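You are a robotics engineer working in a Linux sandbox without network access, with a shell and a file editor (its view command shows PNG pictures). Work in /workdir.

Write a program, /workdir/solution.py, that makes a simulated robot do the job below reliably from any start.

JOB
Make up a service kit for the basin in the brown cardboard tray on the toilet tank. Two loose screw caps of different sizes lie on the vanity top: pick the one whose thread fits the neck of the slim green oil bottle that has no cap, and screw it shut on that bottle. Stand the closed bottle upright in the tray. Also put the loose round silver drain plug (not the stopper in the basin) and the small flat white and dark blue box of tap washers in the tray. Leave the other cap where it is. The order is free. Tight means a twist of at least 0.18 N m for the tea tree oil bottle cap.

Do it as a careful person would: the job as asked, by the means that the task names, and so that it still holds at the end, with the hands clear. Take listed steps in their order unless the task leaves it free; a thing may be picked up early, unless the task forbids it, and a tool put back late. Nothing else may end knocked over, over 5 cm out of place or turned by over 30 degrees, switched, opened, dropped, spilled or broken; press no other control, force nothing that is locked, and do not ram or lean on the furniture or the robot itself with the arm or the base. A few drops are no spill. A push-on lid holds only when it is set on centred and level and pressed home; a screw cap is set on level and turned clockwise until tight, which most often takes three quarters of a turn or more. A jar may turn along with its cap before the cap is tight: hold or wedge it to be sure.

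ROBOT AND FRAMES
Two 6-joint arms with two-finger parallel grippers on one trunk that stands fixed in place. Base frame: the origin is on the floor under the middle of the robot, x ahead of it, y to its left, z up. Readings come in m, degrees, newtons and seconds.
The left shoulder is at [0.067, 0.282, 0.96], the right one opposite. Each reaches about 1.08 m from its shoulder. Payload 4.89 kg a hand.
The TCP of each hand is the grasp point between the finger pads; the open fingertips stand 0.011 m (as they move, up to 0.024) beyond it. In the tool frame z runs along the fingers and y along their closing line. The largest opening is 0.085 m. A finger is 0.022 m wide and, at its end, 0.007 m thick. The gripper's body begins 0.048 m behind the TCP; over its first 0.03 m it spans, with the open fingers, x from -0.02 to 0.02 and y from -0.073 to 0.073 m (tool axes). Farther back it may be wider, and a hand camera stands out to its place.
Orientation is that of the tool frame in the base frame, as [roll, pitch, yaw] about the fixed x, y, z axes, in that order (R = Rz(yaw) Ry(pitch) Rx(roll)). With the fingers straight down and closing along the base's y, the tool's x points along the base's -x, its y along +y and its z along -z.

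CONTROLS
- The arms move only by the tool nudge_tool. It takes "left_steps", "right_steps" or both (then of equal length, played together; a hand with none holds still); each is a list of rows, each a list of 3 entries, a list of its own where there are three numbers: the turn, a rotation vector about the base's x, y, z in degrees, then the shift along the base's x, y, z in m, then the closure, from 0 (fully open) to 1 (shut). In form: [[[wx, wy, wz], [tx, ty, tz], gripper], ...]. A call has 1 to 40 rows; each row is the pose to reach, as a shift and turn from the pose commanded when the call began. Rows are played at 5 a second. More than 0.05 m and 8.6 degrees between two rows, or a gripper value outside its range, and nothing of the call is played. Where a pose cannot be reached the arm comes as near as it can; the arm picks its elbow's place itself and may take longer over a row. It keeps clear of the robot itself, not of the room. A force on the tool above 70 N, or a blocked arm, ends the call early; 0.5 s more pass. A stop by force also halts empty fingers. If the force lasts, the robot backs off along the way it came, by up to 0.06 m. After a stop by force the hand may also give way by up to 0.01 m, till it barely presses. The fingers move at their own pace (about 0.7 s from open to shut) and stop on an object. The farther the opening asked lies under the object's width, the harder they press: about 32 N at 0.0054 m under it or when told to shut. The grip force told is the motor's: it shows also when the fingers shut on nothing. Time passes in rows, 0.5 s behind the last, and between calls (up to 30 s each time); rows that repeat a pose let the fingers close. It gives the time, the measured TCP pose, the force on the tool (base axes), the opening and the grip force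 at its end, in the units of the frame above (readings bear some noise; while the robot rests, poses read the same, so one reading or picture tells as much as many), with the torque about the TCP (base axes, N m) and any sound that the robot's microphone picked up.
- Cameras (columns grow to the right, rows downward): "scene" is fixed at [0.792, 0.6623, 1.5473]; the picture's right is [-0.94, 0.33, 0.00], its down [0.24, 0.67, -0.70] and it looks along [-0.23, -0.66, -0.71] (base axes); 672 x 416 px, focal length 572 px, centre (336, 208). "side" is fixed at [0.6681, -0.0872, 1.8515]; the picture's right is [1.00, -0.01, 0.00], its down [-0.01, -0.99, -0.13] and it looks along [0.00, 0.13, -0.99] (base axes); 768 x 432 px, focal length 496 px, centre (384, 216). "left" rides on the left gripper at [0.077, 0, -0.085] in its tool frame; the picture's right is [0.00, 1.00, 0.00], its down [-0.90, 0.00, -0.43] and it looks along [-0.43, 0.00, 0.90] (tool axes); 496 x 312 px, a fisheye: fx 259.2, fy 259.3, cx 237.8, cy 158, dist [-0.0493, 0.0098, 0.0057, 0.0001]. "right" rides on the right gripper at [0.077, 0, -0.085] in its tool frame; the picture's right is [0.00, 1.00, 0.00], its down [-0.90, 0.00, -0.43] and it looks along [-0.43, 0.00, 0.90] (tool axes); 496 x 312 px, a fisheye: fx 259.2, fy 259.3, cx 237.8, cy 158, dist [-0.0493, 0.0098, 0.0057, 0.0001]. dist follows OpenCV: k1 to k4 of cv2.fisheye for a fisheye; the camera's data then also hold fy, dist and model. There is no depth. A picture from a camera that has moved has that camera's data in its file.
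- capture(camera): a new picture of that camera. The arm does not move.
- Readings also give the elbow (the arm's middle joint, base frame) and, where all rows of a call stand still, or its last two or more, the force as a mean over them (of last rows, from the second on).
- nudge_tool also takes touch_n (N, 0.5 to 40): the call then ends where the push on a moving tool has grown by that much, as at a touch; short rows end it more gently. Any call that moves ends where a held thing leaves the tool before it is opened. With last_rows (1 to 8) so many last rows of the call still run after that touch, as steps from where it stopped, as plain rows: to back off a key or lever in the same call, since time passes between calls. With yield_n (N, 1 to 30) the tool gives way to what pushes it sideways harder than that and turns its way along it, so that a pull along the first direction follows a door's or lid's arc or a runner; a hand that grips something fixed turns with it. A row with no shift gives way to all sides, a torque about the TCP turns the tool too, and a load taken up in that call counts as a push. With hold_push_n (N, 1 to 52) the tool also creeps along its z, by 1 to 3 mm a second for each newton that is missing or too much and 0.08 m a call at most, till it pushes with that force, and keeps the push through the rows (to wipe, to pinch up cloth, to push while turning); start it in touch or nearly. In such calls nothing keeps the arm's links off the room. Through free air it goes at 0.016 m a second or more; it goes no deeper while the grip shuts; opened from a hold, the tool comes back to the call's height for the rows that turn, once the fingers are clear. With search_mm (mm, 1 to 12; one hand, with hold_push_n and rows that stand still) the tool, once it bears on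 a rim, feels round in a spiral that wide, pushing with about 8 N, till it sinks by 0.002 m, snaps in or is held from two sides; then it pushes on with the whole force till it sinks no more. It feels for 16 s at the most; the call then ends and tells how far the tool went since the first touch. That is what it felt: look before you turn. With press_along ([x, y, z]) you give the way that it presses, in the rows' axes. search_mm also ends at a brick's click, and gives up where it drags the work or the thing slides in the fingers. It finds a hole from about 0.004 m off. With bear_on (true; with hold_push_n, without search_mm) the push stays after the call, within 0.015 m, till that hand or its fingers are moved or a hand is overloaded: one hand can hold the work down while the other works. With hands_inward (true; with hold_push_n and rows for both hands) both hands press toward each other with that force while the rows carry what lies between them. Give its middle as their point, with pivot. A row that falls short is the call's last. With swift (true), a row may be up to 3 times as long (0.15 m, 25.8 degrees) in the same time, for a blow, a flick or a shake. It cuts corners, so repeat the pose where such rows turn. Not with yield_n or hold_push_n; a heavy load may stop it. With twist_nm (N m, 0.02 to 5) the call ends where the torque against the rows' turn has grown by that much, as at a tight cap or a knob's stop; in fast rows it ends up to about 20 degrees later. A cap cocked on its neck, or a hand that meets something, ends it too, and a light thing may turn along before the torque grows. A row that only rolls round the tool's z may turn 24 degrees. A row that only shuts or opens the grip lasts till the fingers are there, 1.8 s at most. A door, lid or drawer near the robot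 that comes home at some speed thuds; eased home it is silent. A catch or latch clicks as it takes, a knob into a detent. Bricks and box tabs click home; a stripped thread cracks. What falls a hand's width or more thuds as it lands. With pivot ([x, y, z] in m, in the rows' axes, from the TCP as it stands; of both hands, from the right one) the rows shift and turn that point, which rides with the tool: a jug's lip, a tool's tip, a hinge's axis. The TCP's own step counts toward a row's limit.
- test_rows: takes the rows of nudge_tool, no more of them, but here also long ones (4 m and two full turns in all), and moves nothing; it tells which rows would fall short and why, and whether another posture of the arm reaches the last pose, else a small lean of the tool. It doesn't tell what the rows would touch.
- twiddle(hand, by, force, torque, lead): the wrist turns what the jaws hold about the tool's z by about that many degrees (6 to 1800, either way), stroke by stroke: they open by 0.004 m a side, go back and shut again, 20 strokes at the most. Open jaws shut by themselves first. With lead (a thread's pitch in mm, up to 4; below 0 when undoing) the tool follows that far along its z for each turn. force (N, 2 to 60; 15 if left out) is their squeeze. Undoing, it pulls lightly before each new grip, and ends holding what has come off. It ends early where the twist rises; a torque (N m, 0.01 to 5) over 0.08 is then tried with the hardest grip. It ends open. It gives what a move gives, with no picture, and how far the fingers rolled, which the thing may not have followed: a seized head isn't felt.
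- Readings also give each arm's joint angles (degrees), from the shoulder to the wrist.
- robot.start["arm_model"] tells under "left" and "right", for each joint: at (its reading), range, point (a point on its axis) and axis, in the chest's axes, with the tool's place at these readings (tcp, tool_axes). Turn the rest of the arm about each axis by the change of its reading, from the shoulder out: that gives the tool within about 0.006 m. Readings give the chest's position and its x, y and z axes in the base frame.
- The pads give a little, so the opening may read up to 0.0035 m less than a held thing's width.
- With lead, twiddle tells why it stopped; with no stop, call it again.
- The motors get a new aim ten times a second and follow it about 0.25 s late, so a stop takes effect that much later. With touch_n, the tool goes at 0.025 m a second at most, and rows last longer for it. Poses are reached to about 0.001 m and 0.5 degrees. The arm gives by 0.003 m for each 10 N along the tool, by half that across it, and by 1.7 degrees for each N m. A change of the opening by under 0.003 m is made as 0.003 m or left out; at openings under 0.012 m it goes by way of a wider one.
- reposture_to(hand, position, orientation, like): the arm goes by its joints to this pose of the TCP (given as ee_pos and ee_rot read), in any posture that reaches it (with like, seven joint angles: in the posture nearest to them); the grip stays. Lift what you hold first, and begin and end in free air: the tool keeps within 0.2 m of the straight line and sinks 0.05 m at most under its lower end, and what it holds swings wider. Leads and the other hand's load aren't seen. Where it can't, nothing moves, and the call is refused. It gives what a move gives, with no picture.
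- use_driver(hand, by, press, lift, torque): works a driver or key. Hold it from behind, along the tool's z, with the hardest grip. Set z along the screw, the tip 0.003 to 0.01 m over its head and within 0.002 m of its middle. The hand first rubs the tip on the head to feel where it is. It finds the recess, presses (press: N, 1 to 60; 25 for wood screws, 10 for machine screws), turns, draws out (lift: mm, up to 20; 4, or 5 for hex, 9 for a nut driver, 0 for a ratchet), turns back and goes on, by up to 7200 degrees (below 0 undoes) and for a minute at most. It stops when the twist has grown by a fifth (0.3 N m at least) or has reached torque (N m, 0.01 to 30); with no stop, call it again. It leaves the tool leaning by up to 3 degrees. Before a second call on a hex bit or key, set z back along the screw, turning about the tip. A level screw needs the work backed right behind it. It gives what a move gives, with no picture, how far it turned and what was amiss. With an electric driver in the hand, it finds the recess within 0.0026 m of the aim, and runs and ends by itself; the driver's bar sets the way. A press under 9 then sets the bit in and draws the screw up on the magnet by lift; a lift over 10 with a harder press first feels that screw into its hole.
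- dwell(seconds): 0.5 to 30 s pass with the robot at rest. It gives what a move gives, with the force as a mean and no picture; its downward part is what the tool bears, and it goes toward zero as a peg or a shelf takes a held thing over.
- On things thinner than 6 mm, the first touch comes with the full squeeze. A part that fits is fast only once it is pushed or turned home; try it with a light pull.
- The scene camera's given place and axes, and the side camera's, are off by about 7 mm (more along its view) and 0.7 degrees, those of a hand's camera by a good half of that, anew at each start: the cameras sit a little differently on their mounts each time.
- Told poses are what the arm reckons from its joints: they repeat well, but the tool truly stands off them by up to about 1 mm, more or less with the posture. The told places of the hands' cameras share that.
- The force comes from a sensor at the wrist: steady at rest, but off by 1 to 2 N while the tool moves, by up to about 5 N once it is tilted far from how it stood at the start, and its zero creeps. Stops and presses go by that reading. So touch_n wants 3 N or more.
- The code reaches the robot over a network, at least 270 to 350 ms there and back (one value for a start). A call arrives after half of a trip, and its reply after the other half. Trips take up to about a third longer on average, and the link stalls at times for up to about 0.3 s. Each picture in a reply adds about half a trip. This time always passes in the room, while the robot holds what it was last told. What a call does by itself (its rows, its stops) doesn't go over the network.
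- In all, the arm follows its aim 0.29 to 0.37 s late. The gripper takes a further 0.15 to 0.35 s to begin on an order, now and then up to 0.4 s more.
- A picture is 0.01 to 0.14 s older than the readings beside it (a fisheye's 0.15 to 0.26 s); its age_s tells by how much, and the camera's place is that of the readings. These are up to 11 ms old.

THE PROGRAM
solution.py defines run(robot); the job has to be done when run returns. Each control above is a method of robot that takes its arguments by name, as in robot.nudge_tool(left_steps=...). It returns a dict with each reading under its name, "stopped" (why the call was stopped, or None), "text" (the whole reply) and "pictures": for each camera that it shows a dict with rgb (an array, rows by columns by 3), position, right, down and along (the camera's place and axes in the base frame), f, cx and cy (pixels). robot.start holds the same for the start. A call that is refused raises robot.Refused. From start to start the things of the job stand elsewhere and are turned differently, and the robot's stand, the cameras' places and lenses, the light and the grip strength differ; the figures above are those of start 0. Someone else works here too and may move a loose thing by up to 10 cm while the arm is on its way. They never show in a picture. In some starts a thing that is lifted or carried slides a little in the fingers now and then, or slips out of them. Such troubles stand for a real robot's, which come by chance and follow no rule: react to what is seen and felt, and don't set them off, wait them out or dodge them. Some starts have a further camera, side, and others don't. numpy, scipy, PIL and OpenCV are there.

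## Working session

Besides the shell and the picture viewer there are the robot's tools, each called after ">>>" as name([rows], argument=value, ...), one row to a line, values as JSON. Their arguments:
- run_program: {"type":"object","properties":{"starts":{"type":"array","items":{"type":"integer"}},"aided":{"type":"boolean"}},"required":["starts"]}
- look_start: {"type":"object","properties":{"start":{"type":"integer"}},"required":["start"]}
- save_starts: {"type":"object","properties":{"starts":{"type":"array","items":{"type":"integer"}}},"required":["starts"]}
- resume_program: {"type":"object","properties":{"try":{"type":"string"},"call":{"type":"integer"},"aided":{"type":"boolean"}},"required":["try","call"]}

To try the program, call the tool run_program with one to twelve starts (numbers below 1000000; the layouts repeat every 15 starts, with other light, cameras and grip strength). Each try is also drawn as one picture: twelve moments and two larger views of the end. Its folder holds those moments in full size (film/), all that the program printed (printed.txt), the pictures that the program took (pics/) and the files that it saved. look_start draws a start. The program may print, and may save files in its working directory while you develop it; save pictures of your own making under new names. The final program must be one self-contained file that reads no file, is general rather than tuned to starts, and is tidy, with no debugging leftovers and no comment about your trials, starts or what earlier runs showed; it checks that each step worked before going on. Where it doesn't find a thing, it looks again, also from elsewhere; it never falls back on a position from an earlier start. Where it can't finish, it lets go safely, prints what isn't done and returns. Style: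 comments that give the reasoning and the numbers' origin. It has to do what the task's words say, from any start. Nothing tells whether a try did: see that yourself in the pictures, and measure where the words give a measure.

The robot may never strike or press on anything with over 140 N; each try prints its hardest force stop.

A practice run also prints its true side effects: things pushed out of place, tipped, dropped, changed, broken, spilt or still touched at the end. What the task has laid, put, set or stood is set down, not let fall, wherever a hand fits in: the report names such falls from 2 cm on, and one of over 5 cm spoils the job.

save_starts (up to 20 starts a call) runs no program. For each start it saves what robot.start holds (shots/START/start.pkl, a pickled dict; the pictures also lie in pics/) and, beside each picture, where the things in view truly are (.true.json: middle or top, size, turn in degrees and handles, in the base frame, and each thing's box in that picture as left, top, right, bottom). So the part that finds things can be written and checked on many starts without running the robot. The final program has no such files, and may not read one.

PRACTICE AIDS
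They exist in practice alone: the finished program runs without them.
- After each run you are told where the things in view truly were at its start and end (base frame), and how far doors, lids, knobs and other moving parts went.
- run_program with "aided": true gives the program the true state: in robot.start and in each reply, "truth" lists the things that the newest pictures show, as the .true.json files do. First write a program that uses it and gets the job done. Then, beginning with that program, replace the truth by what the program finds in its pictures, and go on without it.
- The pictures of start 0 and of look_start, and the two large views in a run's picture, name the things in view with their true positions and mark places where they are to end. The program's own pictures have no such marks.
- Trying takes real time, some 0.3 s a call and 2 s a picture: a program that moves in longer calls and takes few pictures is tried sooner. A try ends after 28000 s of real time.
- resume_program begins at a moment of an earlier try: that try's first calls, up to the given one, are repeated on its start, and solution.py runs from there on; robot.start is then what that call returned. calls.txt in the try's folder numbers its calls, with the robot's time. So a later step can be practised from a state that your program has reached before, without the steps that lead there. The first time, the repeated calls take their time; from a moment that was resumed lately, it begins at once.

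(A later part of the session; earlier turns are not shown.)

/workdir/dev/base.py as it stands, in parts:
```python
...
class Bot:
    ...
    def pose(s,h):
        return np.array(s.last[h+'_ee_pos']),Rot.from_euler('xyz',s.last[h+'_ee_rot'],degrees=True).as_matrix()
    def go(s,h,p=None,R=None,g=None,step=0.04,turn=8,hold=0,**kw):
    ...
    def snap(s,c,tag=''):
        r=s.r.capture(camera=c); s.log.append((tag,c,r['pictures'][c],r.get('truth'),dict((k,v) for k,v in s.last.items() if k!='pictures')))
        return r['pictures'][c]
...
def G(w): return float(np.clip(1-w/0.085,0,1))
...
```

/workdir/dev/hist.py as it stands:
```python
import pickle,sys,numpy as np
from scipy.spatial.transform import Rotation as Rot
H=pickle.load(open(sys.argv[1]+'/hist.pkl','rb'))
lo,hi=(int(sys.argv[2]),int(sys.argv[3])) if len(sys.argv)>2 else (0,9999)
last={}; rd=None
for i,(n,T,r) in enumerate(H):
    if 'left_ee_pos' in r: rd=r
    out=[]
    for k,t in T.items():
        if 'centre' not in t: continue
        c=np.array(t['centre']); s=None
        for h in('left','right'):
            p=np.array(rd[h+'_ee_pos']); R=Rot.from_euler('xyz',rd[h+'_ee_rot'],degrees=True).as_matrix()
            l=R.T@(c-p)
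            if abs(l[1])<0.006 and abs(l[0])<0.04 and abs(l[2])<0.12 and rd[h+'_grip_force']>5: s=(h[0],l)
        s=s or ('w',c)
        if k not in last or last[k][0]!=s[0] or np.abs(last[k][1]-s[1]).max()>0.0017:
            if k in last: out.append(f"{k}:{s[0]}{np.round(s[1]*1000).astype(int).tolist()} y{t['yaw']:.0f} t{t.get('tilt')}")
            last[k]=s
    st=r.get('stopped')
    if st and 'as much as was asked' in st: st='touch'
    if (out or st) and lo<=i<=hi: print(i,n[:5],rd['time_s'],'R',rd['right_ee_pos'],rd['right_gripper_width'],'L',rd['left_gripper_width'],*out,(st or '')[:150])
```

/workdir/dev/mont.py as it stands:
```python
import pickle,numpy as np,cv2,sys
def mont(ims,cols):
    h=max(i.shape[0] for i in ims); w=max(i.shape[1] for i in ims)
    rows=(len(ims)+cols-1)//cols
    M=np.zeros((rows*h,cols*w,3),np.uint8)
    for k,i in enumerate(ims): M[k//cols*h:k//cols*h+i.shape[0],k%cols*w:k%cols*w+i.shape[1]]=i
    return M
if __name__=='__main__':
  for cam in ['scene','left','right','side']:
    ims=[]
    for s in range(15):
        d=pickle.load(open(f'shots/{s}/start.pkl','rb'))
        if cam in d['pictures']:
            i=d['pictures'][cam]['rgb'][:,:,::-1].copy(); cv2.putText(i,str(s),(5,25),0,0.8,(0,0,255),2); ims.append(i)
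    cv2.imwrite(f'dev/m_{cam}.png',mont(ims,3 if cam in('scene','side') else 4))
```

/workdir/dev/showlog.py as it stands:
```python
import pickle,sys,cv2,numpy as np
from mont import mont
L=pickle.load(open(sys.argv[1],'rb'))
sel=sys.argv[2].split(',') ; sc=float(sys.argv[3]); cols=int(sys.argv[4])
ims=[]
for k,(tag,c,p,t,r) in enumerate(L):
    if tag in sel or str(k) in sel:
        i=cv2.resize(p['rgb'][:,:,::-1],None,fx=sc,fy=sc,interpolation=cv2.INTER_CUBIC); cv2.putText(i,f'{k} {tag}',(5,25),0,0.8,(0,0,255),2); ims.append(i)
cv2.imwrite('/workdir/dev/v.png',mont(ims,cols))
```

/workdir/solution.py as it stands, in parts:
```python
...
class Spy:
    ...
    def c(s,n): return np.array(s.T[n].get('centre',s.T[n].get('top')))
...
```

>>> run_program(starts=[1,2,4,5,7,8,11,13], aided=true)

```text
start 1: the program ran to its end; ended at 165 s after 106 calls; force stops 0; side effects: none; picture: runs/007_start1/film.png
truly, at the start (base frame, m): tea tree oil bottle middle [0.508, 0.18, 0.794], turned -90.0 degrees; plug middle [0.66, 0.242, 0.793], turned 125.0 degrees; bulb tray top [0.875, -0.2, 0.723], turned -90.0 degrees; tap washer box middle [0.765, 0.18, 0.792], turned -90.0 degrees; mouthwash bottle cap middle [0.46, 0.24, 0.79], turned -90.0 degrees; tea tree oil bottle cap middle [0.48, 0.15, 0.79], turned -90.0 degrees; bulb tray middle [0.875, -0.2, 0.737], turned -90.0 degrees; toilet tank lid middle [0.876, -0.293, 0.698], turned -90.0 degrees; argan oil bottle cap middle [0.866, 0.092, 0.941], turned -90.0 degrees; aloe gel bottle cap middle [0.902, 0.081, 0.967], turned -90.0 degrees; flush lever middle [0.766, -0.111, 0.64], turned to -0.0 degrees (shut 0.0, open 35.0); argan oil bottle middle [0.866, 0.092, 0.872], turned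 -90.0 degrees; nail remover bottle cap middle [0.856, 0.181, 0.906], turned -90.0 degrees; bath jug middle [0.886, -0.477, 0.782], turned 145.0 degrees; aloe gel bottle middle [0.902, 0.081, 0.88], turned -90.0 degrees; face wash tube middle [0.863, 0.242, 0.869], turned -98.0 degrees
truly, at the end (base frame, m): tea tree oil bottle middle [0.874, -0.208, 0.796], turned 74.0 degrees; plug middle [0.875, -0.28, 0.737], turned 126.0 degrees; bulb tray top [0.875, -0.2, 0.723], turned -90.0 degrees; tap washer box middle [0.877, -0.13, 0.736], turned -90.0 degrees; tea tree oil bottle cap middle [0.874, -0.208, 0.864], turned -179.0 degrees; mouthwash bottle cap middle [0.46, 0.24, 0.79], turned -90.0 degrees; face wash tube middle [0.863, 0.242, 0.869], turned -98.0 degrees; bulb tray middle [0.875, -0.2, 0.737], turned -90.0 degrees; nail remover bottle middle [0.856, 0.181, 0.847], turned -90.0 degrees; nail remover bottle cap middle [0.856, 0.181, 0.906], turned -90.0 degrees; serum bottle middle [0.887, 0.178, 0.87], turned -90.0 degrees; serum bottle cap middle [0.887, 0.178, 0.947], turned -90.0 degrees; toilet tank lid middle [0.876, -0.293, 0.698], turned -90.0 degrees; argan oil bottle cap middle [0.866, 0.092, 0.941], turned -90.0 degrees; aloe gel bottle cap middle [0.902, 0.081, 0.967], turned -90.0 degrees; toiletry basket middle [0.899, 0.171, 0.839], turned -88.0 degrees
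truly, parts that move: flush lever turns from 0 (shut) to 35 (open) degrees: -0 at the start, -0 to -0 on the way, -0 at the end; face wash tube flip lid turns from 0 (shut) to 150 (open) degrees: -0 at the start, -0 to -0 on the way, -0 at the end; basin cold tap turns from 0 (shut) to 80 (open) degrees: 0 at the start, 0 to 0 on the way, 0 at the end; basin stopper slides from 0 (shut) to 10 (open) mm: 0 at the start, 0 to 0 on the way, 0 at the end

start 2: the program ran to its end; ended at 162 s after 106 calls; force stops 0; side effects: none; picture: runs/007_start2/film.png
truly, at the start (base frame, m): tea tree oil bottle middle [0.458, 0.13, 0.794], turned -90.0 degrees; plug middle [0.596, 0.092, 0.793], turned -34.0 degrees; bulb tray top [0.825, -0.25, 0.723], turned -90.0 degrees; tap washer box middle [0.715, 0.13, 0.792], turned -90.0 degrees; soap dispenser pump middle [0.869, 0.308, 0.925], slid to -0.0 (shut 0.0, open 0.014); basin cold tap middle [0.832, 0.422, 0.847], turned to 0.0 degrees (shut 0.0, open 80.0); body mist can button middle [0.876, 0.205, 1.011], slid to -0.0 (shut 0.0, open 0.003); body mist can cap middle [0.876, 0.205, 1.011], turned -110.0 degrees; pop-up drain rod middle [0.858, 0.49, 0.864], slid to -0.0 (shut 0.0, open 0.03); face wash tube middle [0.813, 0.192, 0.869], turned -98.0 degrees; soap dispenser middle [0.872, 0.298, 0.841], turned -160.0 degrees; body mist can middle [0.876, 0.205, 0.893], turned -110.0 degrees; nail remover bottle cap middle [0.806, 0.131, 0.906], turned -90.0 degrees; body mist can button middle [0.878, 0.162, 1.009], slid to -0.0 (shut 0.0, open 0.003); body mist can cap middle [0.878, 0.162, 1.006], turned -110.0 degrees; serum bottle cap middle [0.837, 0.128, 0.947], turned -90.0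 degrees
truly, at the end (base frame, m): tea tree oil bottle middle [0.823, -0.258, 0.796], turned 76.0 degrees; plug middle [0.825, -0.33, 0.737], turned -40.0 degrees; bulb tray top [0.825, -0.25, 0.723], turned -90.0 degrees; tap washer box middle [0.828, -0.18, 0.736], turned -89.0 degrees; tea tree oil bottle cap middle [0.823, -0.258, 0.864], turned 180.0 degrees; mouthwash bottle cap middle [0.41, 0.19, 0.79], turned -90.0 degrees; face wash tube middle [0.813, 0.192, 0.869], turned -98.0 degrees; nail remover bottle middle [0.806, 0.131, 0.847], turned -90.0 degrees; bulb tray middle [0.825, -0.25, 0.737], turned -90.0 degrees; nail remover bottle cap middle [0.806, 0.131, 0.906], turned -90.0 degrees; serum bottle middle [0.837, 0.128, 0.87], turned -90.0 degrees; serum bottle cap middle [0.837, 0.128, 0.947], turned -90.0 degrees; toilet tank lid middle [0.826, -0.343, 0.698], turned -90.0 degrees; argan oil bottle cap middle [0.816, 0.042, 0.941], turned -90.0 degrees; aloe gel bottle cap middle [0.852, 0.031, 0.967], turned -90.0 degrees; toiletry basket middle [0.849, 0.121, 0.839], turned -88.0 degrees
truly, parts that move: soap dispenser pump slides from 0 (shut) to 14 (open) mm: -0 at the start, -0 to -0 on the way, -0 at the end; basin cold tap turns from 0 (shut) to 80 (open) degrees: 0 at the start, 0 to 0 on the way, 0 at the end; body mist can button slides from 0 (shut) to 3 (open) mm: -0 at the start, -0 to -0 on the way, -0 at the end; pop-up drain rod slides from 0 (shut) to 30 (open) mm: -0 at the start, -0 to -0 on the way, -0 at the end; right tip-out tray turns from 0 (shut) to 42 (open) degrees: -0 at the start, -0 to -0 on the way, -0 at the end; flush lever turns from 0 (shut) to 35 (open) degrees: -0 at the start, -0 to -0 on the way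, -0 at the end; basin hot tap turns from 0 (shut) to 80 (open) degrees: 0 at the start, 0 to 0 on the way, 0 at the end; basin stopper slides from 0 (shut) to 10 (open) mm: 0 at the start, 0 to 0 on the way, 0 at the end

start 4: the program ran to its end; ended at 205 s after 126 calls; force stops 0; side effects: none; picture: runs/007_start4/film.png
truly, at the start (base frame, m): tea tree oil bottle middle [0.508, 0.13, 0.794], turned -90.0 degrees; plug middle [0.636, 0.107, 0.793], turned -164.0 degrees; bulb tray top [0.875, -0.25, 0.723], turned -90.0 degrees; tap washer box middle [0.765, 0.13, 0.792], turned -90.0 degrees; mouthwash bottle cap middle [0.46, 0.19, 0.79], turned -90.0 degrees; nail remover bottle cap middle [0.856, 0.131, 0.906], turned -90.0 degrees; soap dispenser pump middle [0.919, 0.308, 0.925], slid to -0.0 (shut 0.0, open 0.014); body mist can cap middle [0.926, 0.205, 1.011], turned -110.0 degrees; body mist can button middle [0.926, 0.205, 1.011], slid to -0.0 (shut 0.0, open 0.003); face wash tube middle [0.863, 0.192, 0.869], turned -98.0 degrees; serum bottle cap middle [0.887, 0.128, 0.947], turned -90.0 degrees; body mist can cap middle [0.928, 0.162, 1.006], turned -110.0 degrees; body mist can button middle [0.928, 0.162, 1.009], slid to -0.0 (shut 0.0, open 0.003); tea tree oil bottle cap middle [0.48, 0.1, 0.79], turned -90.0 degrees; basin cold tap middle [0.882, 0.422, 0.847], turned to 0.0 degrees (shut 0.0, open 80.0); nail remover bottle middle [0.856, 0.131, 0.847], turned -90.0 degrees
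truly, at the end (base frame, m): tea tree oil bottle middle [0.878, -0.26, 0.796], turned 53.0 degrees; plug middle [0.875, -0.33, 0.737], turned -160.0 degrees; bulb tray top [0.875, -0.25, 0.723], turned -90.0 degrees; tap washer box middle [0.878, -0.18, 0.736], turned -90.0 degrees; tea tree oil bottle cap middle [0.878, -0.26, 0.864], turned -180.0 degrees; mouthwash bottle cap middle [0.46, 0.19, 0.79], turned -90.0 degrees; face wash tube middle [0.863, 0.192, 0.869], turned -98.0 degrees; nail remover bottle middle [0.856, 0.131, 0.847], turned -90.0 degrees; bulb tray middle [0.875, -0.25, 0.737], turned -90.0 degrees; nail remover bottle cap middle [0.856, 0.131, 0.906], turned -90.0 degrees; serum bottle middle [0.887, 0.128, 0.87], turned -90.0 degrees; serum bottle cap middle [0.887, 0.128, 0.947], turned -90.0 degrees; toilet tank lid middle [0.876, -0.343, 0.698], turned -90.0 degrees; argan oil bottle cap middle [0.866, 0.042, 0.941], turned -90.0 degrees; aloe gel bottle cap middle [0.902, 0.031, 0.967], turned -90.0 degrees; toiletry basket middle [0.899, 0.121, 0.839], turned -88.0 degrees
truly, parts that move: soap dispenser pump slides from 0 (shut) to 14 (open) mm: -0 at the start, -0 to -0 on the way, -0 at the end; body mist can button slides from 0 (shut) to 3 (open) mm: -0 at the start, -0 to -0 on the way, -0 at the end; basin cold tap turns from 0 (shut) to 80 (open) degrees: 0 at the start, 0 to 0 on the way, 0 at the end; right tip-out tray turns from 0 (shut) to 42 (open) degrees: -0 at the start, -0 to -0 on the way, -0 at the end; basin stopper slides from 0 (shut) to 10 (open) mm: 0 at the start, 0 to 0 on the way, 0 at the end; basin hot tap turns from 0 (shut) to 80 (open) degrees: 0 at the start, 0 to 0 on the way, 0 at the end; pop-up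 drain rod slides from 0 (shut) to 30 (open) mm: -0 at the start, -0 to -0 on the way, -0 at the end; flush lever turns from 0 (shut) to 35 (open) degrees: -0 at the start, -0 to -0 on the way, -0 at the end

start 5: the program ran to its end; ended at 156 s after 106 calls; force stops 0; side effects: none; picture: runs/007_start5/film.png
truly, at the start (base frame, m): tea tree oil bottle middle [0.508, 0.18, 0.794], turned -90.0 degrees; plug middle [0.655, 0.236, 0.793], turned 111.0 degrees; bulb tray top [0.875, -0.2, 0.723], turned -90.0 degrees; tap washer box middle [0.765, 0.18, 0.792], turned -90.0 degrees; soap dispenser pump middle [0.919, 0.358, 0.925], slid to -0.0 (shut 0.0, open 0.014); basin cold tap middle [0.882, 0.472, 0.847], turned to 0.0 degrees (shut 0.0, open 80.0); pop-up drain rod middle [0.908, 0.54, 0.864], slid to -0.0 (shut 0.0, open 0.03); body mist can cap middle [0.926, 0.255, 1.011], turned -110.0 degrees; body mist can button middle [0.926, 0.255, 1.011], slid to -0.0 (shut 0.0, open 0.003); face wash tube middle [0.863, 0.242, 0.869], turned -98.0 degrees; basin hot tap middle [0.882, 0.608, 0.847], turned to 0.0 degrees (shut 0.0, open 80.0); argan oil bottle cap middle [0.866, 0.092, 0.941], turned -90.0 degrees; soap dispenser middle [0.922, 0.348, 0.841], turned -160.0 degrees; nail remover bottle cap middle [0.856, 0.181, 0.906], turned -90.0 degrees; body mist can middle [0.926, 0.255, 0.893], turned -110.0 degrees; body mist can cap middle [0.928, 0.212, 1.006], turned -110.0 degrees
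truly, at the end (base frame, m): tea tree oil bottle middle [0.873, -0.207, 0.796], turned 74.0 degrees; plug middle [0.875, -0.28, 0.737], turned 106.0 degrees; bulb tray top [0.875, -0.2, 0.723], turned -90.0 degrees; tap washer box middle [0.878, -0.129, 0.736], turned -90.0 degrees; tea tree oil bottle cap middle [0.873, -0.207, 0.864], turned -180.0 degrees; mouthwash bottle cap middle [0.46, 0.24, 0.79], turned -90.0 degrees; face wash tube middle [0.863, 0.242, 0.869], turned -98.0 degrees; bulb tray middle [0.875, -0.2, 0.737], turned -90.0 degrees; nail remover bottle middle [0.856, 0.181, 0.847], turned -90.0 degrees; nail remover bottle cap middle [0.856, 0.181, 0.906], turned -90.0 degrees; serum bottle middle [0.887, 0.178, 0.87], turned -90.0 degrees; serum bottle cap middle [0.887, 0.178, 0.947], turned -90.0 degrees; toilet tank lid middle [0.876, -0.293, 0.698], turned -90.0 degrees; argan oil bottle cap middle [0.866, 0.092, 0.941], turned -90.0 degrees; aloe gel bottle cap middle [0.902, 0.081, 0.967], turned -90.0 degrees; toiletry basket middle [0.899, 0.171, 0.839], turned -88.0 degrees
truly, parts that move: soap dispenser pump slides from 0 (shut) to 14 (open) mm: -0 at the start, -0 to -0 on the way, -0 at the end; basin cold tap turns from 0 (shut) to 80 (open) degrees: 0 at the start, 0 to 0 on the way, 0 at the end; pop-up drain rod slides from 0 (shut) to 30 (open) mm: -0 at the start, -0 to -0 on the way, -0 at the end; body mist can button slides from 0 (shut) to 3 (open) mm: -0 at the start, -0 to -0 on the way, -0 at the end; basin hot tap turns from 0 (shut) to 80 (open) degrees: 0 at the start, 0 to 0 on the way, 0 at the end; flush lever turns from 0 (shut) to 35 (open) degrees: -0 at the start, -0 to -0 on the way, -0 at the end; face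 wash tube flip lid turns from 0 (shut) to 150 (open) degrees: -0 at the start, -0 to -0 on the way, -0 at the end

start 7: the program ran to its end; ended at 204 s after 111 calls; force stops 0; side effects: tea tree oil bottle/cap tipped; picture: runs/007_start7/film.png
truly, at the start (base frame, m): tea tree oil bottle middle [0.508, 0.18, 0.794], turned -90.0 degrees; plug middle [0.577, 0.253, 0.793], turned -75.0 degrees; bulb tray top [0.875, -0.2, 0.723], turned -90.0 degrees; tap washer box middle [0.765, 0.18, 0.792], turned -90.0 degrees; mouthwash bottle cap middle [0.46, 0.24, 0.79], turned -90.0 degrees; tea tree oil bottle cap middle [0.48, 0.15, 0.79], turned -90.0 degrees; nail remover bottle cap middle [0.856, 0.181, 0.906], turned -90.0 degrees; face wash tube middle [0.863, 0.242, 0.869], turned -98.0 degrees; soap dispenser pump middle [0.919, 0.358, 0.925], slid to -0.0 (shut 0.0, open 0.014); serum bottle cap middle [0.887, 0.178, 0.947], turned -90.0 degrees; nail remover bottle middle [0.856, 0.181, 0.847], turned -90.0 degrees; body mist can cap middle [0.926, 0.255, 1.011], turned -110.0 degrees; basin cold tap middle [0.882, 0.472, 0.847], turned to 0.0 degrees (shut 0.0, open 80.0); body mist can middle [0.926, 0.255, 0.893], turned -110.0 degrees; serum bottle middle [0.887, 0.178, 0.87], turned -90.0 degrees; body mist can button middle [0.928, 0.212, 1.009], slid to -0.0 (shut 0.0, open 0.003)
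truly, at the end (base frame, m): tea tree oil bottle middle [0.872, -0.208, 0.796], turned 170.0 degrees; plug middle [0.875, -0.28, 0.737], turned -79.0 degrees; bulb tray top [0.875, -0.2, 0.723], turned -90.0 degrees; tap washer box middle [0.878, -0.13, 0.736], turned -90.0 degrees; mouthwash bottle cap middle [0.46, 0.24, 0.79], turned -90.0 degrees; face wash tube middle [0.863, 0.242, 0.869], turned -98.0 degrees; bulb tray middle [0.875, -0.2, 0.737], turned -90.0 degrees; nail remover bottle cap middle [0.856, 0.181, 0.906], turned -90.0 degrees; nail remover bottle middle [0.856, 0.181, 0.847], turned -90.0 degrees; serum bottle middle [0.887, 0.178, 0.87], turned -90.0 degrees; serum bottle cap middle [0.887, 0.178, 0.947], turned -90.0 degrees; toilet tank lid middle [0.876, -0.293, 0.698], turned -90.0 degrees; argan oil bottle cap middle [0.866, 0.092, 0.941], turned -90.0 degrees; aloe gel bottle cap middle [0.902, 0.081, 0.967], turned -90.0 degrees; toiletry basket middle [0.899, 0.171, 0.839], turned -88.0 degrees; argan oil bottle middle [0.866, 0.092, 0.872], turned -90.0 degrees
truly, parts that move: soap dispenser pump slides from 0 (shut) to 14 (open) mm: -0 at the start, -0 to -0 on the way, -0 at the end; basin cold tap turns from 0 (shut) to 80 (open) degrees: 0 at the start, 0 to 0 on the way, 0 at the end; body mist can button slides from 0 (shut) to 3 (open) mm: -0 at the start, -0 to -0 on the way, -0 at the end; right tip-out tray turns from 0 (shut) to 42 (open) degrees: -0 at the start, -0 to -0 on the way, -0 at the end; basin stopper slides from 0 (shut) to 10 (open) mm: 0 at the start, 0 to 0 on the way, 0 at the end; flush lever turns from 0 (shut) to 35 (open) degrees: -0 at the start, -0 to -0 on the way, -0 at the end; face wash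 tube flip lid turns from 0 (shut) to 150 (open) degrees: -0 at the start, -0 to -0 on the way, -0 at the end

start 8: the program ran to its end; ended at 172 s after 106 calls; force stops 0; side effects: none; picture: runs/007_start8/film.png
truly, at the start (base frame, m): tea tree oil bottle middle [0.458, 0.18, 0.794], turned -90.0 degrees; plug middle [0.509, 0.26, 0.793], turned -84.0 degrees; bulb tray top [0.825, -0.2, 0.723], turned -90.0 degrees; tap washer box middle [0.627, 0.156, 0.792], turned -108.0 degrees; soap dispenser pump middle [0.868, 0.358, 0.925], slid to -0.0 (shut 0.0, open 0.014); basin cold tap middle [0.832, 0.472, 0.847], turned to 0.0 degrees (shut 0.0, open 80.0); body mist can cap middle [0.876, 0.255, 1.011], turned -110.0 degrees; body mist can button middle [0.876, 0.255, 1.011], slid to -0.0 (shut 0.0, open 0.003); pop-up drain rod middle [0.858, 0.54, 0.864], slid to -0.0 (shut 0.0, open 0.03); body mist can cap middle [0.878, 0.212, 1.006], turned -110.0 degrees; body mist can button middle [0.878, 0.212, 1.009], slid to -0.0 (shut 0.0, open 0.003); basin hot tap middle [0.832, 0.608, 0.847], turned to 0.0 degrees (shut 0.0, open 80.0); face wash tube middle [0.813, 0.242, 0.869], turned -98.0 degrees; nail remover bottle cap middle [0.806, 0.181, 0.906], turned -90.0 degrees; serum bottle cap middle [0.837, 0.179, 0.947], turned -90.0 degrees; soap dispenser middle [0.872, 0.348, 0.841], turned -160.0 degrees
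truly, at the end (base frame, m): tea tree oil bottle middle [0.825, -0.207, 0.796], turned 74.0 degrees; plug middle [0.825, -0.279, 0.737], turned -84.0 degrees; bulb tray top [0.825, -0.2, 0.723], turned -90.0 degrees; tap washer box middle [0.827, -0.128, 0.736], turned -90.0 degrees; tea tree oil bottle cap middle [0.825, -0.207, 0.864], turned -180.0 degrees; mouthwash bottle cap middle [0.41, 0.24, 0.79], turned -90.0 degrees; face wash tube middle [0.813, 0.242, 0.869], turned -98.0 degrees; bulb tray middle [0.825, -0.2, 0.737], turned -90.0 degrees; nail remover bottle middle [0.806, 0.181, 0.847], turned -90.0 degrees; nail remover bottle cap middle [0.806, 0.181, 0.906], turned -90.0 degrees; serum bottle middle [0.837, 0.179, 0.87], turned -90.0 degrees; serum bottle cap middle [0.837, 0.179, 0.947], turned -90.0 degrees; toilet tank lid middle [0.826, -0.293, 0.698], turned -90.0 degrees; argan oil bottle cap middle [0.816, 0.092, 0.941], turned -90.0 degrees; aloe gel bottle cap middle [0.852, 0.081, 0.967], turned -90.0 degrees; toiletry basket middle [0.849, 0.171, 0.839], turned -88.0 degrees
truly, parts that move: soap dispenser pump slides from 0 (shut) to 14 (open) mm: -0 at the start, -0 to -0 on the way, -0 at the end; basin cold tap turns from 0 (shut) to 80 (open) degrees: 0 at the start, 0 to 0 on the way, 0 at the end; body mist can button slides from 0 (shut) to 3 (open) mm: -0 at the start, -0 to -0 on the way, -0 at the end; pop-up drain rod slides from 0 (shut) to 30 (open) mm: -0 at the start, -0 to -0 on the way, -0 at the end; basin hot tap turns from 0 (shut) to 80 (open) degrees: 0 at the start, 0 to 0 on the way, 0 at the end; right tip-out tray turns from 0 (shut) to 42 (open) degrees: -0 at the start, -0 to -0 on the way, -0 at the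 end; basin stopper slides from 0 (shut) to 10 (open) mm: 0 at the start, 0 to 0 on the way, 0 at the end; flush lever turns from 0 (shut) to 35 (open) degrees: -0 at the start, -0 to -0 on the way, -0 at the end

start 11: the program ran to its end; ended at 165 s after 106 calls; force stops 0; side effects: none; picture: runs/007_start11/film.png
truly, at the start (base frame, m): tea tree oil bottle middle [0.508, 0.13, 0.794], turned -90.0 degrees; plug middle [0.633, 0.111, 0.793], turned 78.0 degrees; bulb tray top [0.875, -0.25, 0.723], turned -90.0 degrees; tap washer box middle [0.765, 0.13, 0.792], turned -90.0 degrees; soap dispenser pump middle [0.919, 0.308, 0.925], slid to -0.0 (shut 0.0, open 0.014); body mist can cap middle [0.926, 0.205, 1.011], turned -110.0 degrees; face wash tube middle [0.863, 0.192, 0.869], turned -98.0 degrees; nail remover bottle cap middle [0.856, 0.131, 0.906], turned -90.0 degrees; body mist can cap middle [0.928, 0.162, 1.006], turned -110.0 degrees; body mist can button middle [0.928, 0.162, 1.009], slid to -0.0 (shut 0.0, open 0.003); serum bottle cap middle [0.887, 0.128, 0.947], turned -90.0 degrees; basin cold tap middle [0.882, 0.422, 0.847], turned to 0.0 degrees (shut 0.0, open 80.0); body mist can middle [0.926, 0.205, 0.893], turned -110.0 degrees; soap dispenser middle [0.922, 0.298, 0.841], turned -160.0 degrees; nail remover bottle middle [0.856, 0.131, 0.847], turned -90.0 degrees; body mist can middle [0.928, 0.162, 0.892], turned -110.0 degrees
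truly, at the end (base frame, m): tea tree oil bottle middle [0.872, -0.257, 0.796], turned 73.0 degrees; plug middle [0.874, -0.33, 0.737], turned 79.0 degrees; bulb tray top [0.875, -0.25, 0.723], turned -90.0 degrees; tap washer box middle [0.878, -0.179, 0.736], turned -90.0 degrees; tea tree oil bottle cap middle [0.872, -0.257, 0.864], turned -180.0 degrees; mouthwash bottle cap middle [0.46, 0.19, 0.79], turned -90.0 degrees; face wash tube middle [0.863, 0.192, 0.869], turned -98.0 degrees; bulb tray middle [0.875, -0.25, 0.737], turned -90.0 degrees; nail remover bottle middle [0.856, 0.131, 0.847], turned -90.0 degrees; nail remover bottle cap middle [0.856, 0.131, 0.906], turned -90.0 degrees; serum bottle middle [0.887, 0.128, 0.87], turned -90.0 degrees; serum bottle cap middle [0.887, 0.128, 0.947], turned -90.0 degrees; toilet tank lid middle [0.876, -0.343, 0.698], turned -90.0 degrees; argan oil bottle cap middle [0.866, 0.042, 0.941], turned -90.0 degrees; aloe gel bottle cap middle [0.902, 0.031, 0.967], turned -90.0 degrees; toiletry basket middle [0.899, 0.121, 0.839], turned -88.0 degrees
truly, parts that move: soap dispenser pump slides from 0 (shut) to 14 (open) mm: -0 at the start, -0 to -0 on the way, -0 at the end; body mist can button slides from 0 (shut) to 3 (open) mm: -0 at the start, -0 to -0 on the way, -0 at the end; basin cold tap turns from 0 (shut) to 80 (open) degrees: 0 at the start, 0 to 0 on the way, 0 at the end; flush lever turns from 0 (shut) to 35 (open) degrees: -0 at the start, -0 to -0 on the way, -0 at the end; basin stopper slides from 0 (shut) to 10 (open) mm: 0 at the start, 0 to 0 on the way, 0 at the end; face wash tube flip lid turns from 0 (shut) to 150 (open) degrees: -0 at the start, -0 to -0 on the way, -0 at the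 end

start 13: the program ran to its end; ended at 170 s after 106 calls; force stops 0; side effects: none; picture: runs/007_start13/film.png
truly, at the start (base frame, m): tea tree oil bottle middle [0.508, 0.18, 0.794], turned -90.0 degrees; plug middle [0.639, 0.16, 0.793], turned -63.0 degrees; bulb tray top [0.875, -0.2, 0.723], turned -90.0 degrees; tap washer box middle [0.748, 0.227, 0.792], turned -65.0 degrees; mouthwash bottle cap middle [0.46, 0.24, 0.79], turned -90.0 degrees; tea tree oil bottle cap middle [0.48, 0.15, 0.79], turned -90.0 degrees; nail remover bottle cap middle [0.856, 0.181, 0.906], turned -90.0 degrees; serum bottle cap middle [0.887, 0.178, 0.947], turned -90.0 degrees; bulb tray middle [0.875, -0.2, 0.737], turned -90.0 degrees; body mist can cap middle [0.926, 0.255, 1.011], turned -110.0 degrees; body mist can button middle [0.926, 0.255, 1.011], slid to -0.0 (shut 0.0, open 0.003); argan oil bottle cap middle [0.866, 0.092, 0.941], turned -90.0 degrees; body mist can cap middle [0.928, 0.212, 1.006], turned -110.0 degrees; body mist can button middle [0.928, 0.212, 1.009], slid to -0.0 (shut 0.0, open 0.003); face wash tube middle [0.863, 0.242, 0.869], turned -98.0 degrees; nail remover bottle middle [0.856, 0.181, 0.847], turned -90.0 degrees
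truly, at the end (base frame, m): tea tree oil bottle middle [0.874, -0.208, 0.796], turned 74.0 degrees; plug middle [0.875, -0.28, 0.737], turned -59.0 degrees; bulb tray top [0.875, -0.2, 0.723], turned -90.0 degrees; tap washer box middle [0.877, -0.128, 0.736], turned -85.0 degrees; tea tree oil bottle cap middle [0.874, -0.208, 0.864], turned 180.0 degrees; mouthwash bottle cap middle [0.46, 0.24, 0.79], turned -90.0 degrees; face wash tube middle [0.863, 0.242, 0.869], turned -98.0 degrees; bulb tray middle [0.875, -0.2, 0.737], turned -90.0 degrees; nail remover bottle middle [0.856, 0.181, 0.847], turned -90.0 degrees; nail remover bottle cap middle [0.856, 0.181, 0.906], turned -90.0 degrees; serum bottle middle [0.887, 0.178, 0.87], turned -90.0 degrees; serum bottle cap middle [0.887, 0.178, 0.947], turned -90.0 degrees; toilet tank lid middle [0.876, -0.293, 0.698], turned -90.0 degrees; argan oil bottle cap middle [0.866, 0.092, 0.941], turned -90.0 degrees; aloe gel bottle cap middle [0.902, 0.081, 0.967], turned -90.0 degrees; toiletry basket middle [0.899, 0.171, 0.839], turned -88.0 degrees
truly, parts that move: body mist can button slides from 0 (shut) to 3 (open) mm: -0 at the start, -0 to -0 on the way, -0 at the end; flush lever turns from 0 (shut) to 35 (open) degrees: -0 at the start, -0 to -0 on the way, -0 at the end; right tip-out tray turns from 0 (shut) to 42 (open) degrees: -0 at the start, -0 to -0 on the way, -0 at the end; basin stopper slides from 0 (shut) to 10 (open) mm: 0 at the start, 0 to 0 on the way, 0 at the end; basin cold tap turns from 0 (shut) to 80 (open) degrees: 0 at the start, 0 to 0 on the way, 0 at the end; face wash tube flip lid turns from 0 (shut) to 150 (open) degrees: -0 at the start, -0 to -0 on the way, -0 at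 the end
```

```bash
cd /workdir; for s in 4 7; do echo == $s; python3 dev/hist.py runs/007_start$s | sed 's/stopped in row//; s/the commanded pose is now the measured one//' | cut -c1-170; done; for s in 1 2 4 5 7 8 11 13; do echo == $s; grep -e SEARCH -e TURN runs/007_start$s/out.txt | sed 's/; the commanded pose is now the measured one//;s/stopped in //' | cut -c1-170; done; grep -B1 SEARCH runs/007_start1/out.txt runs/007_start7/out.txt | cut -c1-900
```

```text
== 4
18 nudge 29.1 R [0.6362, 0.1072, 0.8177] 0.0205 L 0.0851 plug:r[0, 0, 24] y-164 t0 
20 nudge 31.1 R [0.6361, 0.1071, 0.8602] 0.0 L 0.0851 plug:r[0, 0, 67] y-160 t0  3 (right hand): the held thing left the tool; 
21 nudge 32.9 R [0.6365, 0.1074, 0.8799] 0.0851 L 0.0851 plug:w[636, 107, 793] y-160 t0 
27 nudge 40.5 R [0.6357, 0.1069, 0.8166] 0.02 L 0.0851 plug:r[0, 0, 23] y-160 t0 
34 nudge 51.2 R [0.8751, -0.3299, 0.7748] 0.02 L 0.0851 plug:r[-1, 0, 25] y-160 t0 
35 nudge 53.0 R [0.8752, -0.3301, 0.7628] 0.02 L 0.0851 touch
36 nudge 54.5 R [0.8752, -0.3301, 0.7628] 0.0405 L 0.0851 plug:w[875, -330, 737] y-160 t0 
46 nudge 70.5 R [0.7627, 0.1299, 0.8073] 0.0669 L 0.0851 box:r[-4, 0, 14] y-90 t0 
48 nudge 72.5 R [0.7305, 0.13, 0.8607] 0.0596 L 0.0851 box:w[752, 130, 792] y-89 t0  4 (right hand): the held thing left the tool; 
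57 nudge 85.0 R [0.7503, 0.1299, 0.8076] 0.0664 L 0.0851 box:r[-5, 0, 14] y-89 t0 
66 nudge 97.2 R [0.8756, -0.18, 0.7509] 0.0664 L 0.0851 touch
67 nudge 98.9 R [0.8755, -0.1799, 0.7509] 0.0752 L 0.0851 box:w[878, -180, 736] y-90 t0 
75 nudge 110.8 R [0.6001, -0.1, 0.9998] 0.0851 L 0.0451 bot:w[564, 136, 794] y-89 t90 
76 captu 110.8 R [0.6001, -0.1, 0.9998] 0.0851 L 0.0451 bot:w[607, 140, 794] y-88 t90 
78 nudge 118.6 R [0.6001, -0.1, 0.9998] 0.0851 L 0.0275 bot:l[4, 0, 12] y-88 t90 
91 nudge 138.3 R [0.4802, 0.0998, 0.8081] 0.0196 L 0.0275 cap:r[0, 0, 18] y-90 t0 
95 nudge 143.5 R [0.5797, 0.1593, 0.9926] 0.0196 L 0.0275 bot:r[0, 1, 113] y-48 t0 
101 nudge 149.9 R [0.581, 0.1586, 0.9876] 0.0196 L 0.0275 bot:r[-1, 0, 108] y-48 t0 
102 nudge 151.9 R [0.5808, 0.1583, 0.9782] 0.0196 L 0.0275 bot:r[-1, -1, 99] y-48 t0 touch
104 nudge 170.9 R [0.5858, 0.1607, 0.9651] 0.0196 L 0.0273 bot:r[-1, 2, 88] y-42 t2 
106 nudge 179.2 R [0.5852, 0.1605, 0.9632] 0.0196 L 0.0273 bot:r[-1, -1, 85] y-41 t2  35 (right hand): the torque grew by the amount asked; 
120 nudge 198.2 R [0.8757, -0.2577, 0.8817] 0.0196 L 0.07 touch
122 nudge 200.5 R [0.8757, -0.2577, 0.8817] 0.0499 L 0.07 bot:w[878, -260, 796] y53 t0 cap:w[878, -260, 864] y-180 t0 
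== 7
18 nudge 30.6 R [0.5768, 0.2522, 0.8171] 0.0207 L 0.0851 plug:r[0, 0, 23] y-75 t0 
26 nudge 44.5 R [0.8749, -0.2797, 0.7607] 0.0203 L 0.0851 touch
27 nudge 46.1 R [0.8749, -0.2797, 0.7607] 0.0401 L 0.0851 plug:w[875, -280, 737] y-79 t0 
37 nudge 65.1 R [0.7635, 0.1808, 0.806] 0.0663 L 0.0851 box:r[-4, 1, 13] y-90 t0 
46 nudge 80.0 R [0.8751, -0.1301, 0.7498] 0.0663 L 0.0851 touch
47 nudge 81.7 R [0.875, -0.1301, 0.7497] 0.0749 L 0.0851 box:w[878, -130, 736] y-90 t0 
58 nudge 98.9 R [0.6008, -0.1001, 1.0005] 0.0847 L 0.0276 bot:l[5, 1, 11] y-90 t90 
61 nudge 105.4 R [0.6009, -0.1, 1.0005] 0.0847 L 0.0268 bot:l[-32, -1, 3] y-42 t5 
71 nudge 120.8 R [0.4799, 0.1508, 0.8083] 0.0196 L 0.0268 cap:r[0, -1, 18] y-90 t0 
73 nudge 123.9 R [0.4792, 0.1493, 0.9902] 0.0173 L 0.0268 cap:r[-1, -1, -28] y-88 t1 
75 nudge 126.3 R [0.5834, 0.2158, 0.9654] 0.0173 L 0.0268 bot:r[0, 1, 112] y-41 t3 
81 nudge 133.2 R [0.585, 0.2153, 0.9607] 0.0167 L 0.0268 bot:r[-2, 0, 108] y-41 t2 
82 nudge 135.6 R [0.5858, 0.2157, 0.9468] 0.0167 L 0.0268 bot:r[-2, 0, 94] y-41 t2 touch
84 nudge 153.8 R [0.5818, 0.2198, 0.9471] 0.0167 L 0.0264 bot:r[2, 3, 94] y-40 t2 
86 nudge 163.1 R [0.5818, 0.2191, 0.9475] 0.0167 L 0.0264 bot:r[-2, 3, 94] y-40 t2 
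87 nudge 166.7 R [0.5812, 0.2191, 0.9457] 0.03 L 0.0264 bot:l[-29, 0, 3] y-40 t2 
90 nudge 174.4 R [0.5819, 0.2182, 0.9463] 0.0144 L 0.0264 bot:r[2, 1, 92] y-40 t1 
91 nudge 175.6 R [0.582, 0.2185, 0.9459] 0.0141 L 0.0264  2 (right hand): the torque grew by the amount asked; 
105 nudge 197.1 R [0.8747, -0.2078, 0.8871] 0.0141 L 0.0699 bot:r[3, 0, 89] y170 t0 touch
107 nudge 199.4 R [0.8749, -0.2078, 0.8876] 0.05 L 0.0699 bot:w[872, -208, 796] y170 t0 
== 1
SEARCH [0.5811, 0.2079, 0.9644] [ 0.    -0.001  0.071] 1 1
TURN row 36 (right hand): the torque grew by the amount asked [0.03, -0.07, -0.19] [-179.6, -0.5, 80.9] [ 0.    -0.002  0.067] -25.0 82.0
== 2
SEARCH [0.5305, 0.159, 0.9662] [ 0.    -0.001  0.07 ] 1 1
TURN row 36 (right hand): the torque grew by the amount asked [-0.14, -0.03, -0.22] [-179.8, -0.4, 79.1] [ 0.    -0.001  0.067] -25.0 79.0
== 4
SEARCH [0.5858, 0.1607, 0.9651] [0.002 0.001 0.07 ] 2 2
TURN row 35 (right hand): the torque grew by the amount asked [-0.03, 0.03, -0.21] [-179.4, 0.2, 86.0] [0.002 0.001 0.068] -41.0 86.0
== 5
SEARCH [0.5805, 0.2073, 0.9649] [ 0.001 -0.001  0.07 ] 1 1
TURN row 36 (right hand): the torque grew by the amount asked [0.04, -0.13, -0.21] [-179.4, 0.2, 80.9] [ 0.    -0.001  0.068] -25.0 81.0
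== 7
SEARCH [0.5818, 0.2198, 0.9471] [-0.002  0.004  0.123] 2 0
TURN None [0.12, 0.09, 0.01] [180.0, -0.1, 45.9] [-0.001  0.002  0.123] -40.0 47.0
TURN row 2 (right hand): the torque grew by the amount asked [0.01, 0.11, -0.24] [179.9, 0.1, -27.5] [-0.001  0.002  0.122] -40.0 47.0
== 8
SEARCH [0.53, 0.2091, 0.9675] [-0.001  0.     0.071] 1 1
TURN row 36 (right hand): the torque grew by the amount asked [-0.06, -0.16, -0.22] [-180.0, -0.4, 80.1] [-0.001  0.     0.068] -25.0 81.0
== 11
SEARCH [0.5793, 0.1589, 0.9637] [ 0.    -0.001  0.07 ] 1 1
TURN row 36 (right hand): the torque grew by the amount asked [0.07, -0.04, -0.19] [180.0, -0.2, 81.4] [0.    0.    0.068] -26.0 82.0
== 13
SEARCH [0.5819, 0.21, 0.9648] [ 0.001 -0.001  0.071] 1 1
TURN row 36 (right hand): the torque grew by the amount asked [0.15, -0.02, -0.18] [-179.5, 0.1, 81.4] [0.    0.    0.068] -24.0 81.0
runs/007_start1/out.txt-['time_s: 130.1', 'left_wrist_force: [1.0, -1.0, 1.4]', 'left_mean force: [1.57, -1.22, -2.1]', 'left_wrist_torque: [0.46, -0.21, -0.1]', 'left_gripper_width: 0.0275', 'left_grip_force: 26.8', 'right_wrist_force: [-0.2, -0.1, 1.9]', 'right_mean force: [-0.9, 0.38, 5.3]', 'right_wrist_torque: [0.01, 0.07, 0.0]', 'right_gripper_width: 0.0197', 'right_grip_force: 26.6', "right joints allow a turn about the tool's z of: [290.0, -60.0]", 'the right tool went since the first touch: [-0.0011, -0.0006, -0.0116]', 'stopped in row 2 (right hand): it sank and bears again, or is held from two sides; the commanded pose is now the measured one']
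runs/007_start1/out.txt:SEARCH [0.5811, 0.2079, 0.9644] [ 0.    -0.001  0.071] 1 1
--
runs/007_start7/out.txt-['time_s: 153.8', 'left_wrist_force: [-2.2, 3.7, -10.0]', 'left_mean force: [-2.49, 2.67, -7.81]', 'left_wrist_torque: [-0.27, 0.01, 0.53]', 'left_gripper_width: 0.0264', 'left_grip_force: 43.6', 'right_wrist_force: [-0.1, -1.6, 8.1]', 'right_mean force: [0.31, -0.93, 8.18]', 'right_wrist_torque: [0.0, 0.03, -0.03]', 'right_gripper_width: 0.0167', 'right_grip_force: 36.0', "right joints allow a turn about the tool's z of: [280.0, -60.0]", 'the right tool went since the first touch: [-0.0042, 0.004, 0.0003]']
runs/007_start7/out.txt:SEARCH [0.5818, 0.2198, 0.9471] [-0.002  0.004  0.123] 2 0
```

```bash
cd /workdir; python3 dev/showlog.py runs/007_start7/log.pkl botgrip,erect,capgrip,caplift,over 1 4; cat dev/base.py > solution.py; cat >> solution.py <<'E'
def run(robot):
    b=Bot(robot); b.grip={'left':1.,'right':1.}
    b.snap('right')
    def show(r):
        t=[t for t in r['truth'] if t['name']=='tea tree oil bottle cap'][0]; p,R=b.pose('right')
        return f"{p[2]:.3f} {np.round(R.T@(t['centre']-p)*1000).astype(int).tolist()} t{t['tilt']} w{r['right_gripper_width']}"
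    out=[]
    for k in range(9):
        r=b.last=robot.nudge_tool(right_steps=[[[0,0,0],[0,0,0.02],1]]); out.append(show(r))
    print(out)
E
```

```text
(no output)
```

>>> resume_program(try="007_start7", call=72, aided=true)

```text
start 7: the program ran to its end; ended at 133 s after 10 calls; force stops 0; side effects: tea tree oil bottle is still touched; tea tree oil bottle/cap is still touched; picture: runs/008_start7/film.png
truly, at the start (base frame, m): tea tree oil bottle middle [0.508, 0.18, 0.794], turned -90.0 degrees; plug middle [0.577, 0.253, 0.793], turned -75.0 degrees; bulb tray top [0.875, -0.2, 0.723], turned -90.0 degrees; tap washer box middle [0.765, 0.18, 0.792], turned -90.0 degrees; mouthwash bottle cap middle [0.46, 0.24, 0.79], turned -90.0 degrees; tea tree oil bottle cap middle [0.48, 0.15, 0.79], turned -90.0 degrees; nail remover bottle cap middle [0.856, 0.181, 0.906], turned -90.0 degrees; face wash tube middle [0.863, 0.242, 0.869], turned -98.0 degrees; soap dispenser pump middle [0.919, 0.358, 0.925], slid to -0.0 (shut 0.0, open 0.014); serum bottle cap middle [0.887, 0.178, 0.947], turned -90.0 degrees; nail remover bottle middle [0.856, 0.181, 0.847], turned -90.0 degrees; body mist can cap middle [0.926, 0.255, 1.011], turned -110.0 degrees; basin cold tap middle [0.882, 0.472, 0.847], turned to 0.0 degrees (shut 0.0, open 80.0); body mist can middle [0.926, 0.255, 0.893], turned -110.0 degrees; serum bottle middle [0.887, 0.178, 0.87], turned -90.0 degrees; body mist can button middle [0.928, 0.212, 1.009], slid to -0.0 (shut 0.0, open 0.003)
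truly, at the end (base frame, m): tea tree oil bottle middle [0.583, 0.216, 0.853], turned -41.0 degrees; plug middle [0.875, -0.28, 0.737], turned -79.0 degrees; bulb tray top [0.875, -0.2, 0.723], turned -90.0 degrees; tap washer box middle [0.878, -0.13, 0.736], turned -90.0 degrees; tea tree oil bottle cap middle [0.48, 0.15, 1.016], turned -89.0 degrees; mouthwash bottle cap middle [0.46, 0.24, 0.79], turned -90.0 degrees; nail remover bottle cap middle [0.856, 0.181, 0.906], turned -90.0 degrees; nail remover bottle middle [0.856, 0.181, 0.847], turned -90.0 degrees; face wash tube middle [0.863, 0.242, 0.869], turned -98.0 degrees; serum bottle middle [0.887, 0.178, 0.87], turned -90.0 degrees; argan oil bottle middle [0.866, 0.092, 0.872], turned -90.0 degrees; serum bottle cap middle [0.887, 0.178, 0.947], turned -90.0 degrees; argan oil bottle cap middle [0.866, 0.092, 0.941], turned -90.0 degrees; toiletry basket middle [0.899, 0.171, 0.839], turned -88.0 degrees; body mist can middle [0.928, 0.212, 0.892], turned -110.0 degrees; body mist can middle [0.926, 0.255, 0.893], turned -110.0 degrees
truly, parts that move: soap dispenser pump slides from 0 (shut) to 14 (open) mm: -0 at the start, -0 to -0 on the way, -0 at the end; basin cold tap turns from 0 (shut) to 80 (open) degrees: 0 at the start, 0 to 0 on the way, 0 at the end; body mist can button slides from 0 (shut) to 3 (open) mm: -0 at the start, -0 to -0 on the way, -0 at the end; right tip-out tray turns from 0 (shut) to 42 (open) degrees: -0 at the start, -0 to -0 on the way, -0 at the end; basin stopper slides from 0 (shut) to 10 (open) mm: 0 at the start, 0 to 0 on the way, 0 at the end; flush lever turns from 0 (shut) to 35 (open) degrees: -0 at the start, -0 to -0 on the way, -0 at the end
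['0.828 [0, -1, -11] t1 w0.0184', '0.848 [-1, 0, -28] t0 w0.0167', '0.869 [0, -1, -28] t0 w0.0167', '0.888 [-1, -1, -29] t0 w0.0167', '0.908 [-1, 0, -28] t0 w0.0167', '0.929 [0, 0, -28] t0 w0.0167', '0.948 [0, 0, -29] t0 w0.0167', '0.968 [-1, 0, -28] t0 w0.0167', '0.988 [0, -1, -28] t0 w0.0167']
```

View /workdir/dev/v.png

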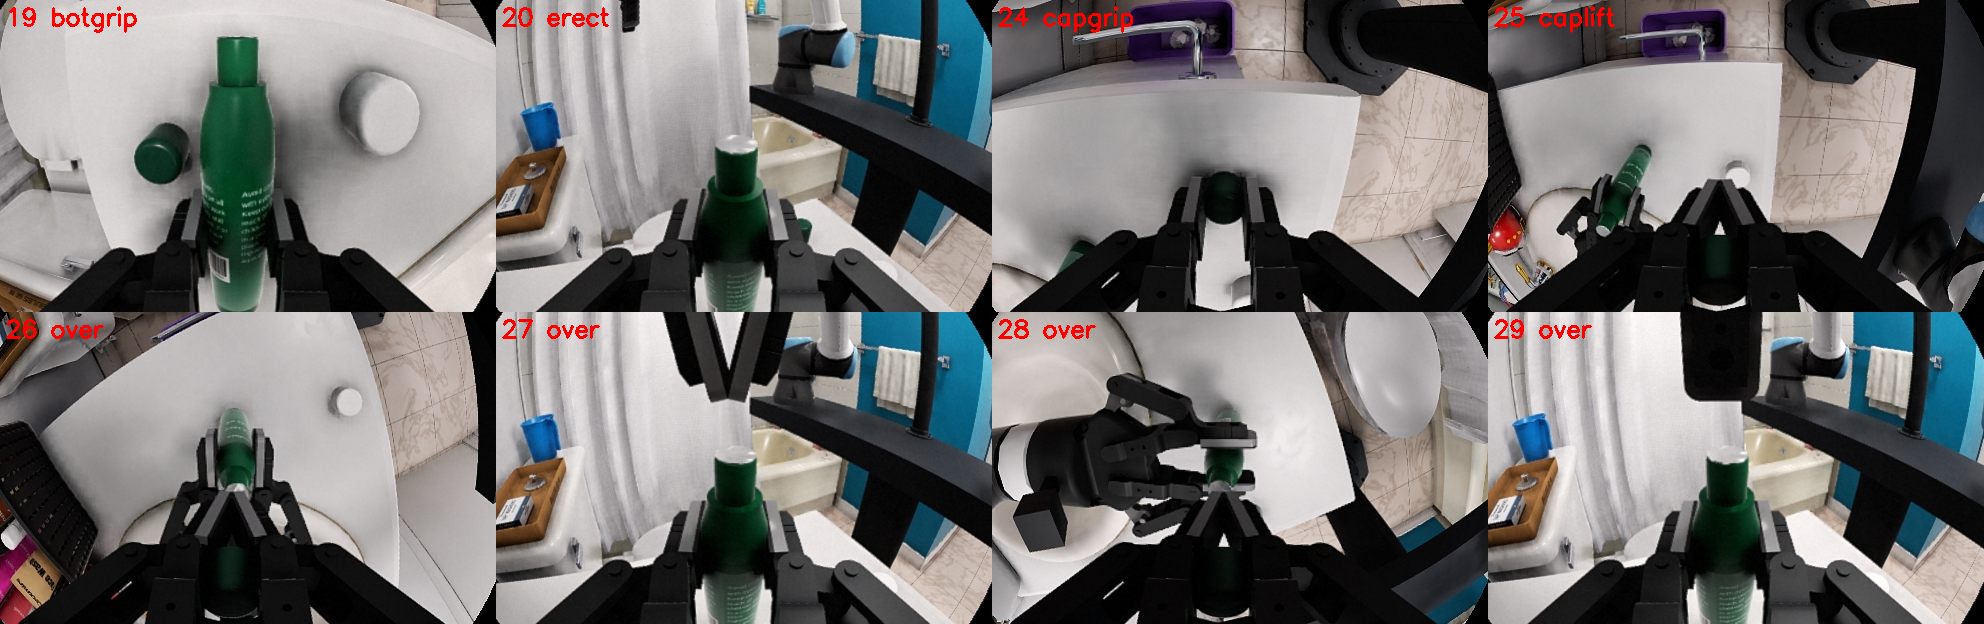

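```bash
cd /workdir; cat dev/base.py > solution.py; cat >> solution.py <<'E'
def run(robot):
    import io,contextlib
    b=Bot(robot); b.grip={'left':1.,'right':G(0.04)}
    b.snap('right'); out=[]
    def cap(r): return [t for t in r['truth'] if t['name']=='tea tree oil bottle cap'][0]
    def show(r):
        t=cap(r); p,R=b.pose('right')
        return f"{np.round(R.T@(t['centre']-p)*1000).astype(int).tolist()} t{t['tilt']} w{r['right_gripper_width']} f{r['right_grip_force']}"
    with contextlib.redirect_stdout(io.StringIO()):
      for w in (0.018,0.018,0.016,0.014,0.0):
        o=[w]; r=b.go('right',g=G(w)); o.append(show(r)); p=b.pose('right')[0]
        for dz in (0.02,0.06,0.15,0.03):
            r=b.go('right',p+[0,0,dz],step=0.02); o.append(show(r))
        b.go('right',p,touch_n=4); r=b.go('right',g=G(0.04)); o.append(show(r)); c=cap(r)['centre']; b.go('right',[c[0],c[1],0.808]); out.append(o)
    for o in out: print(o)
E
```

```text
(no output)
```

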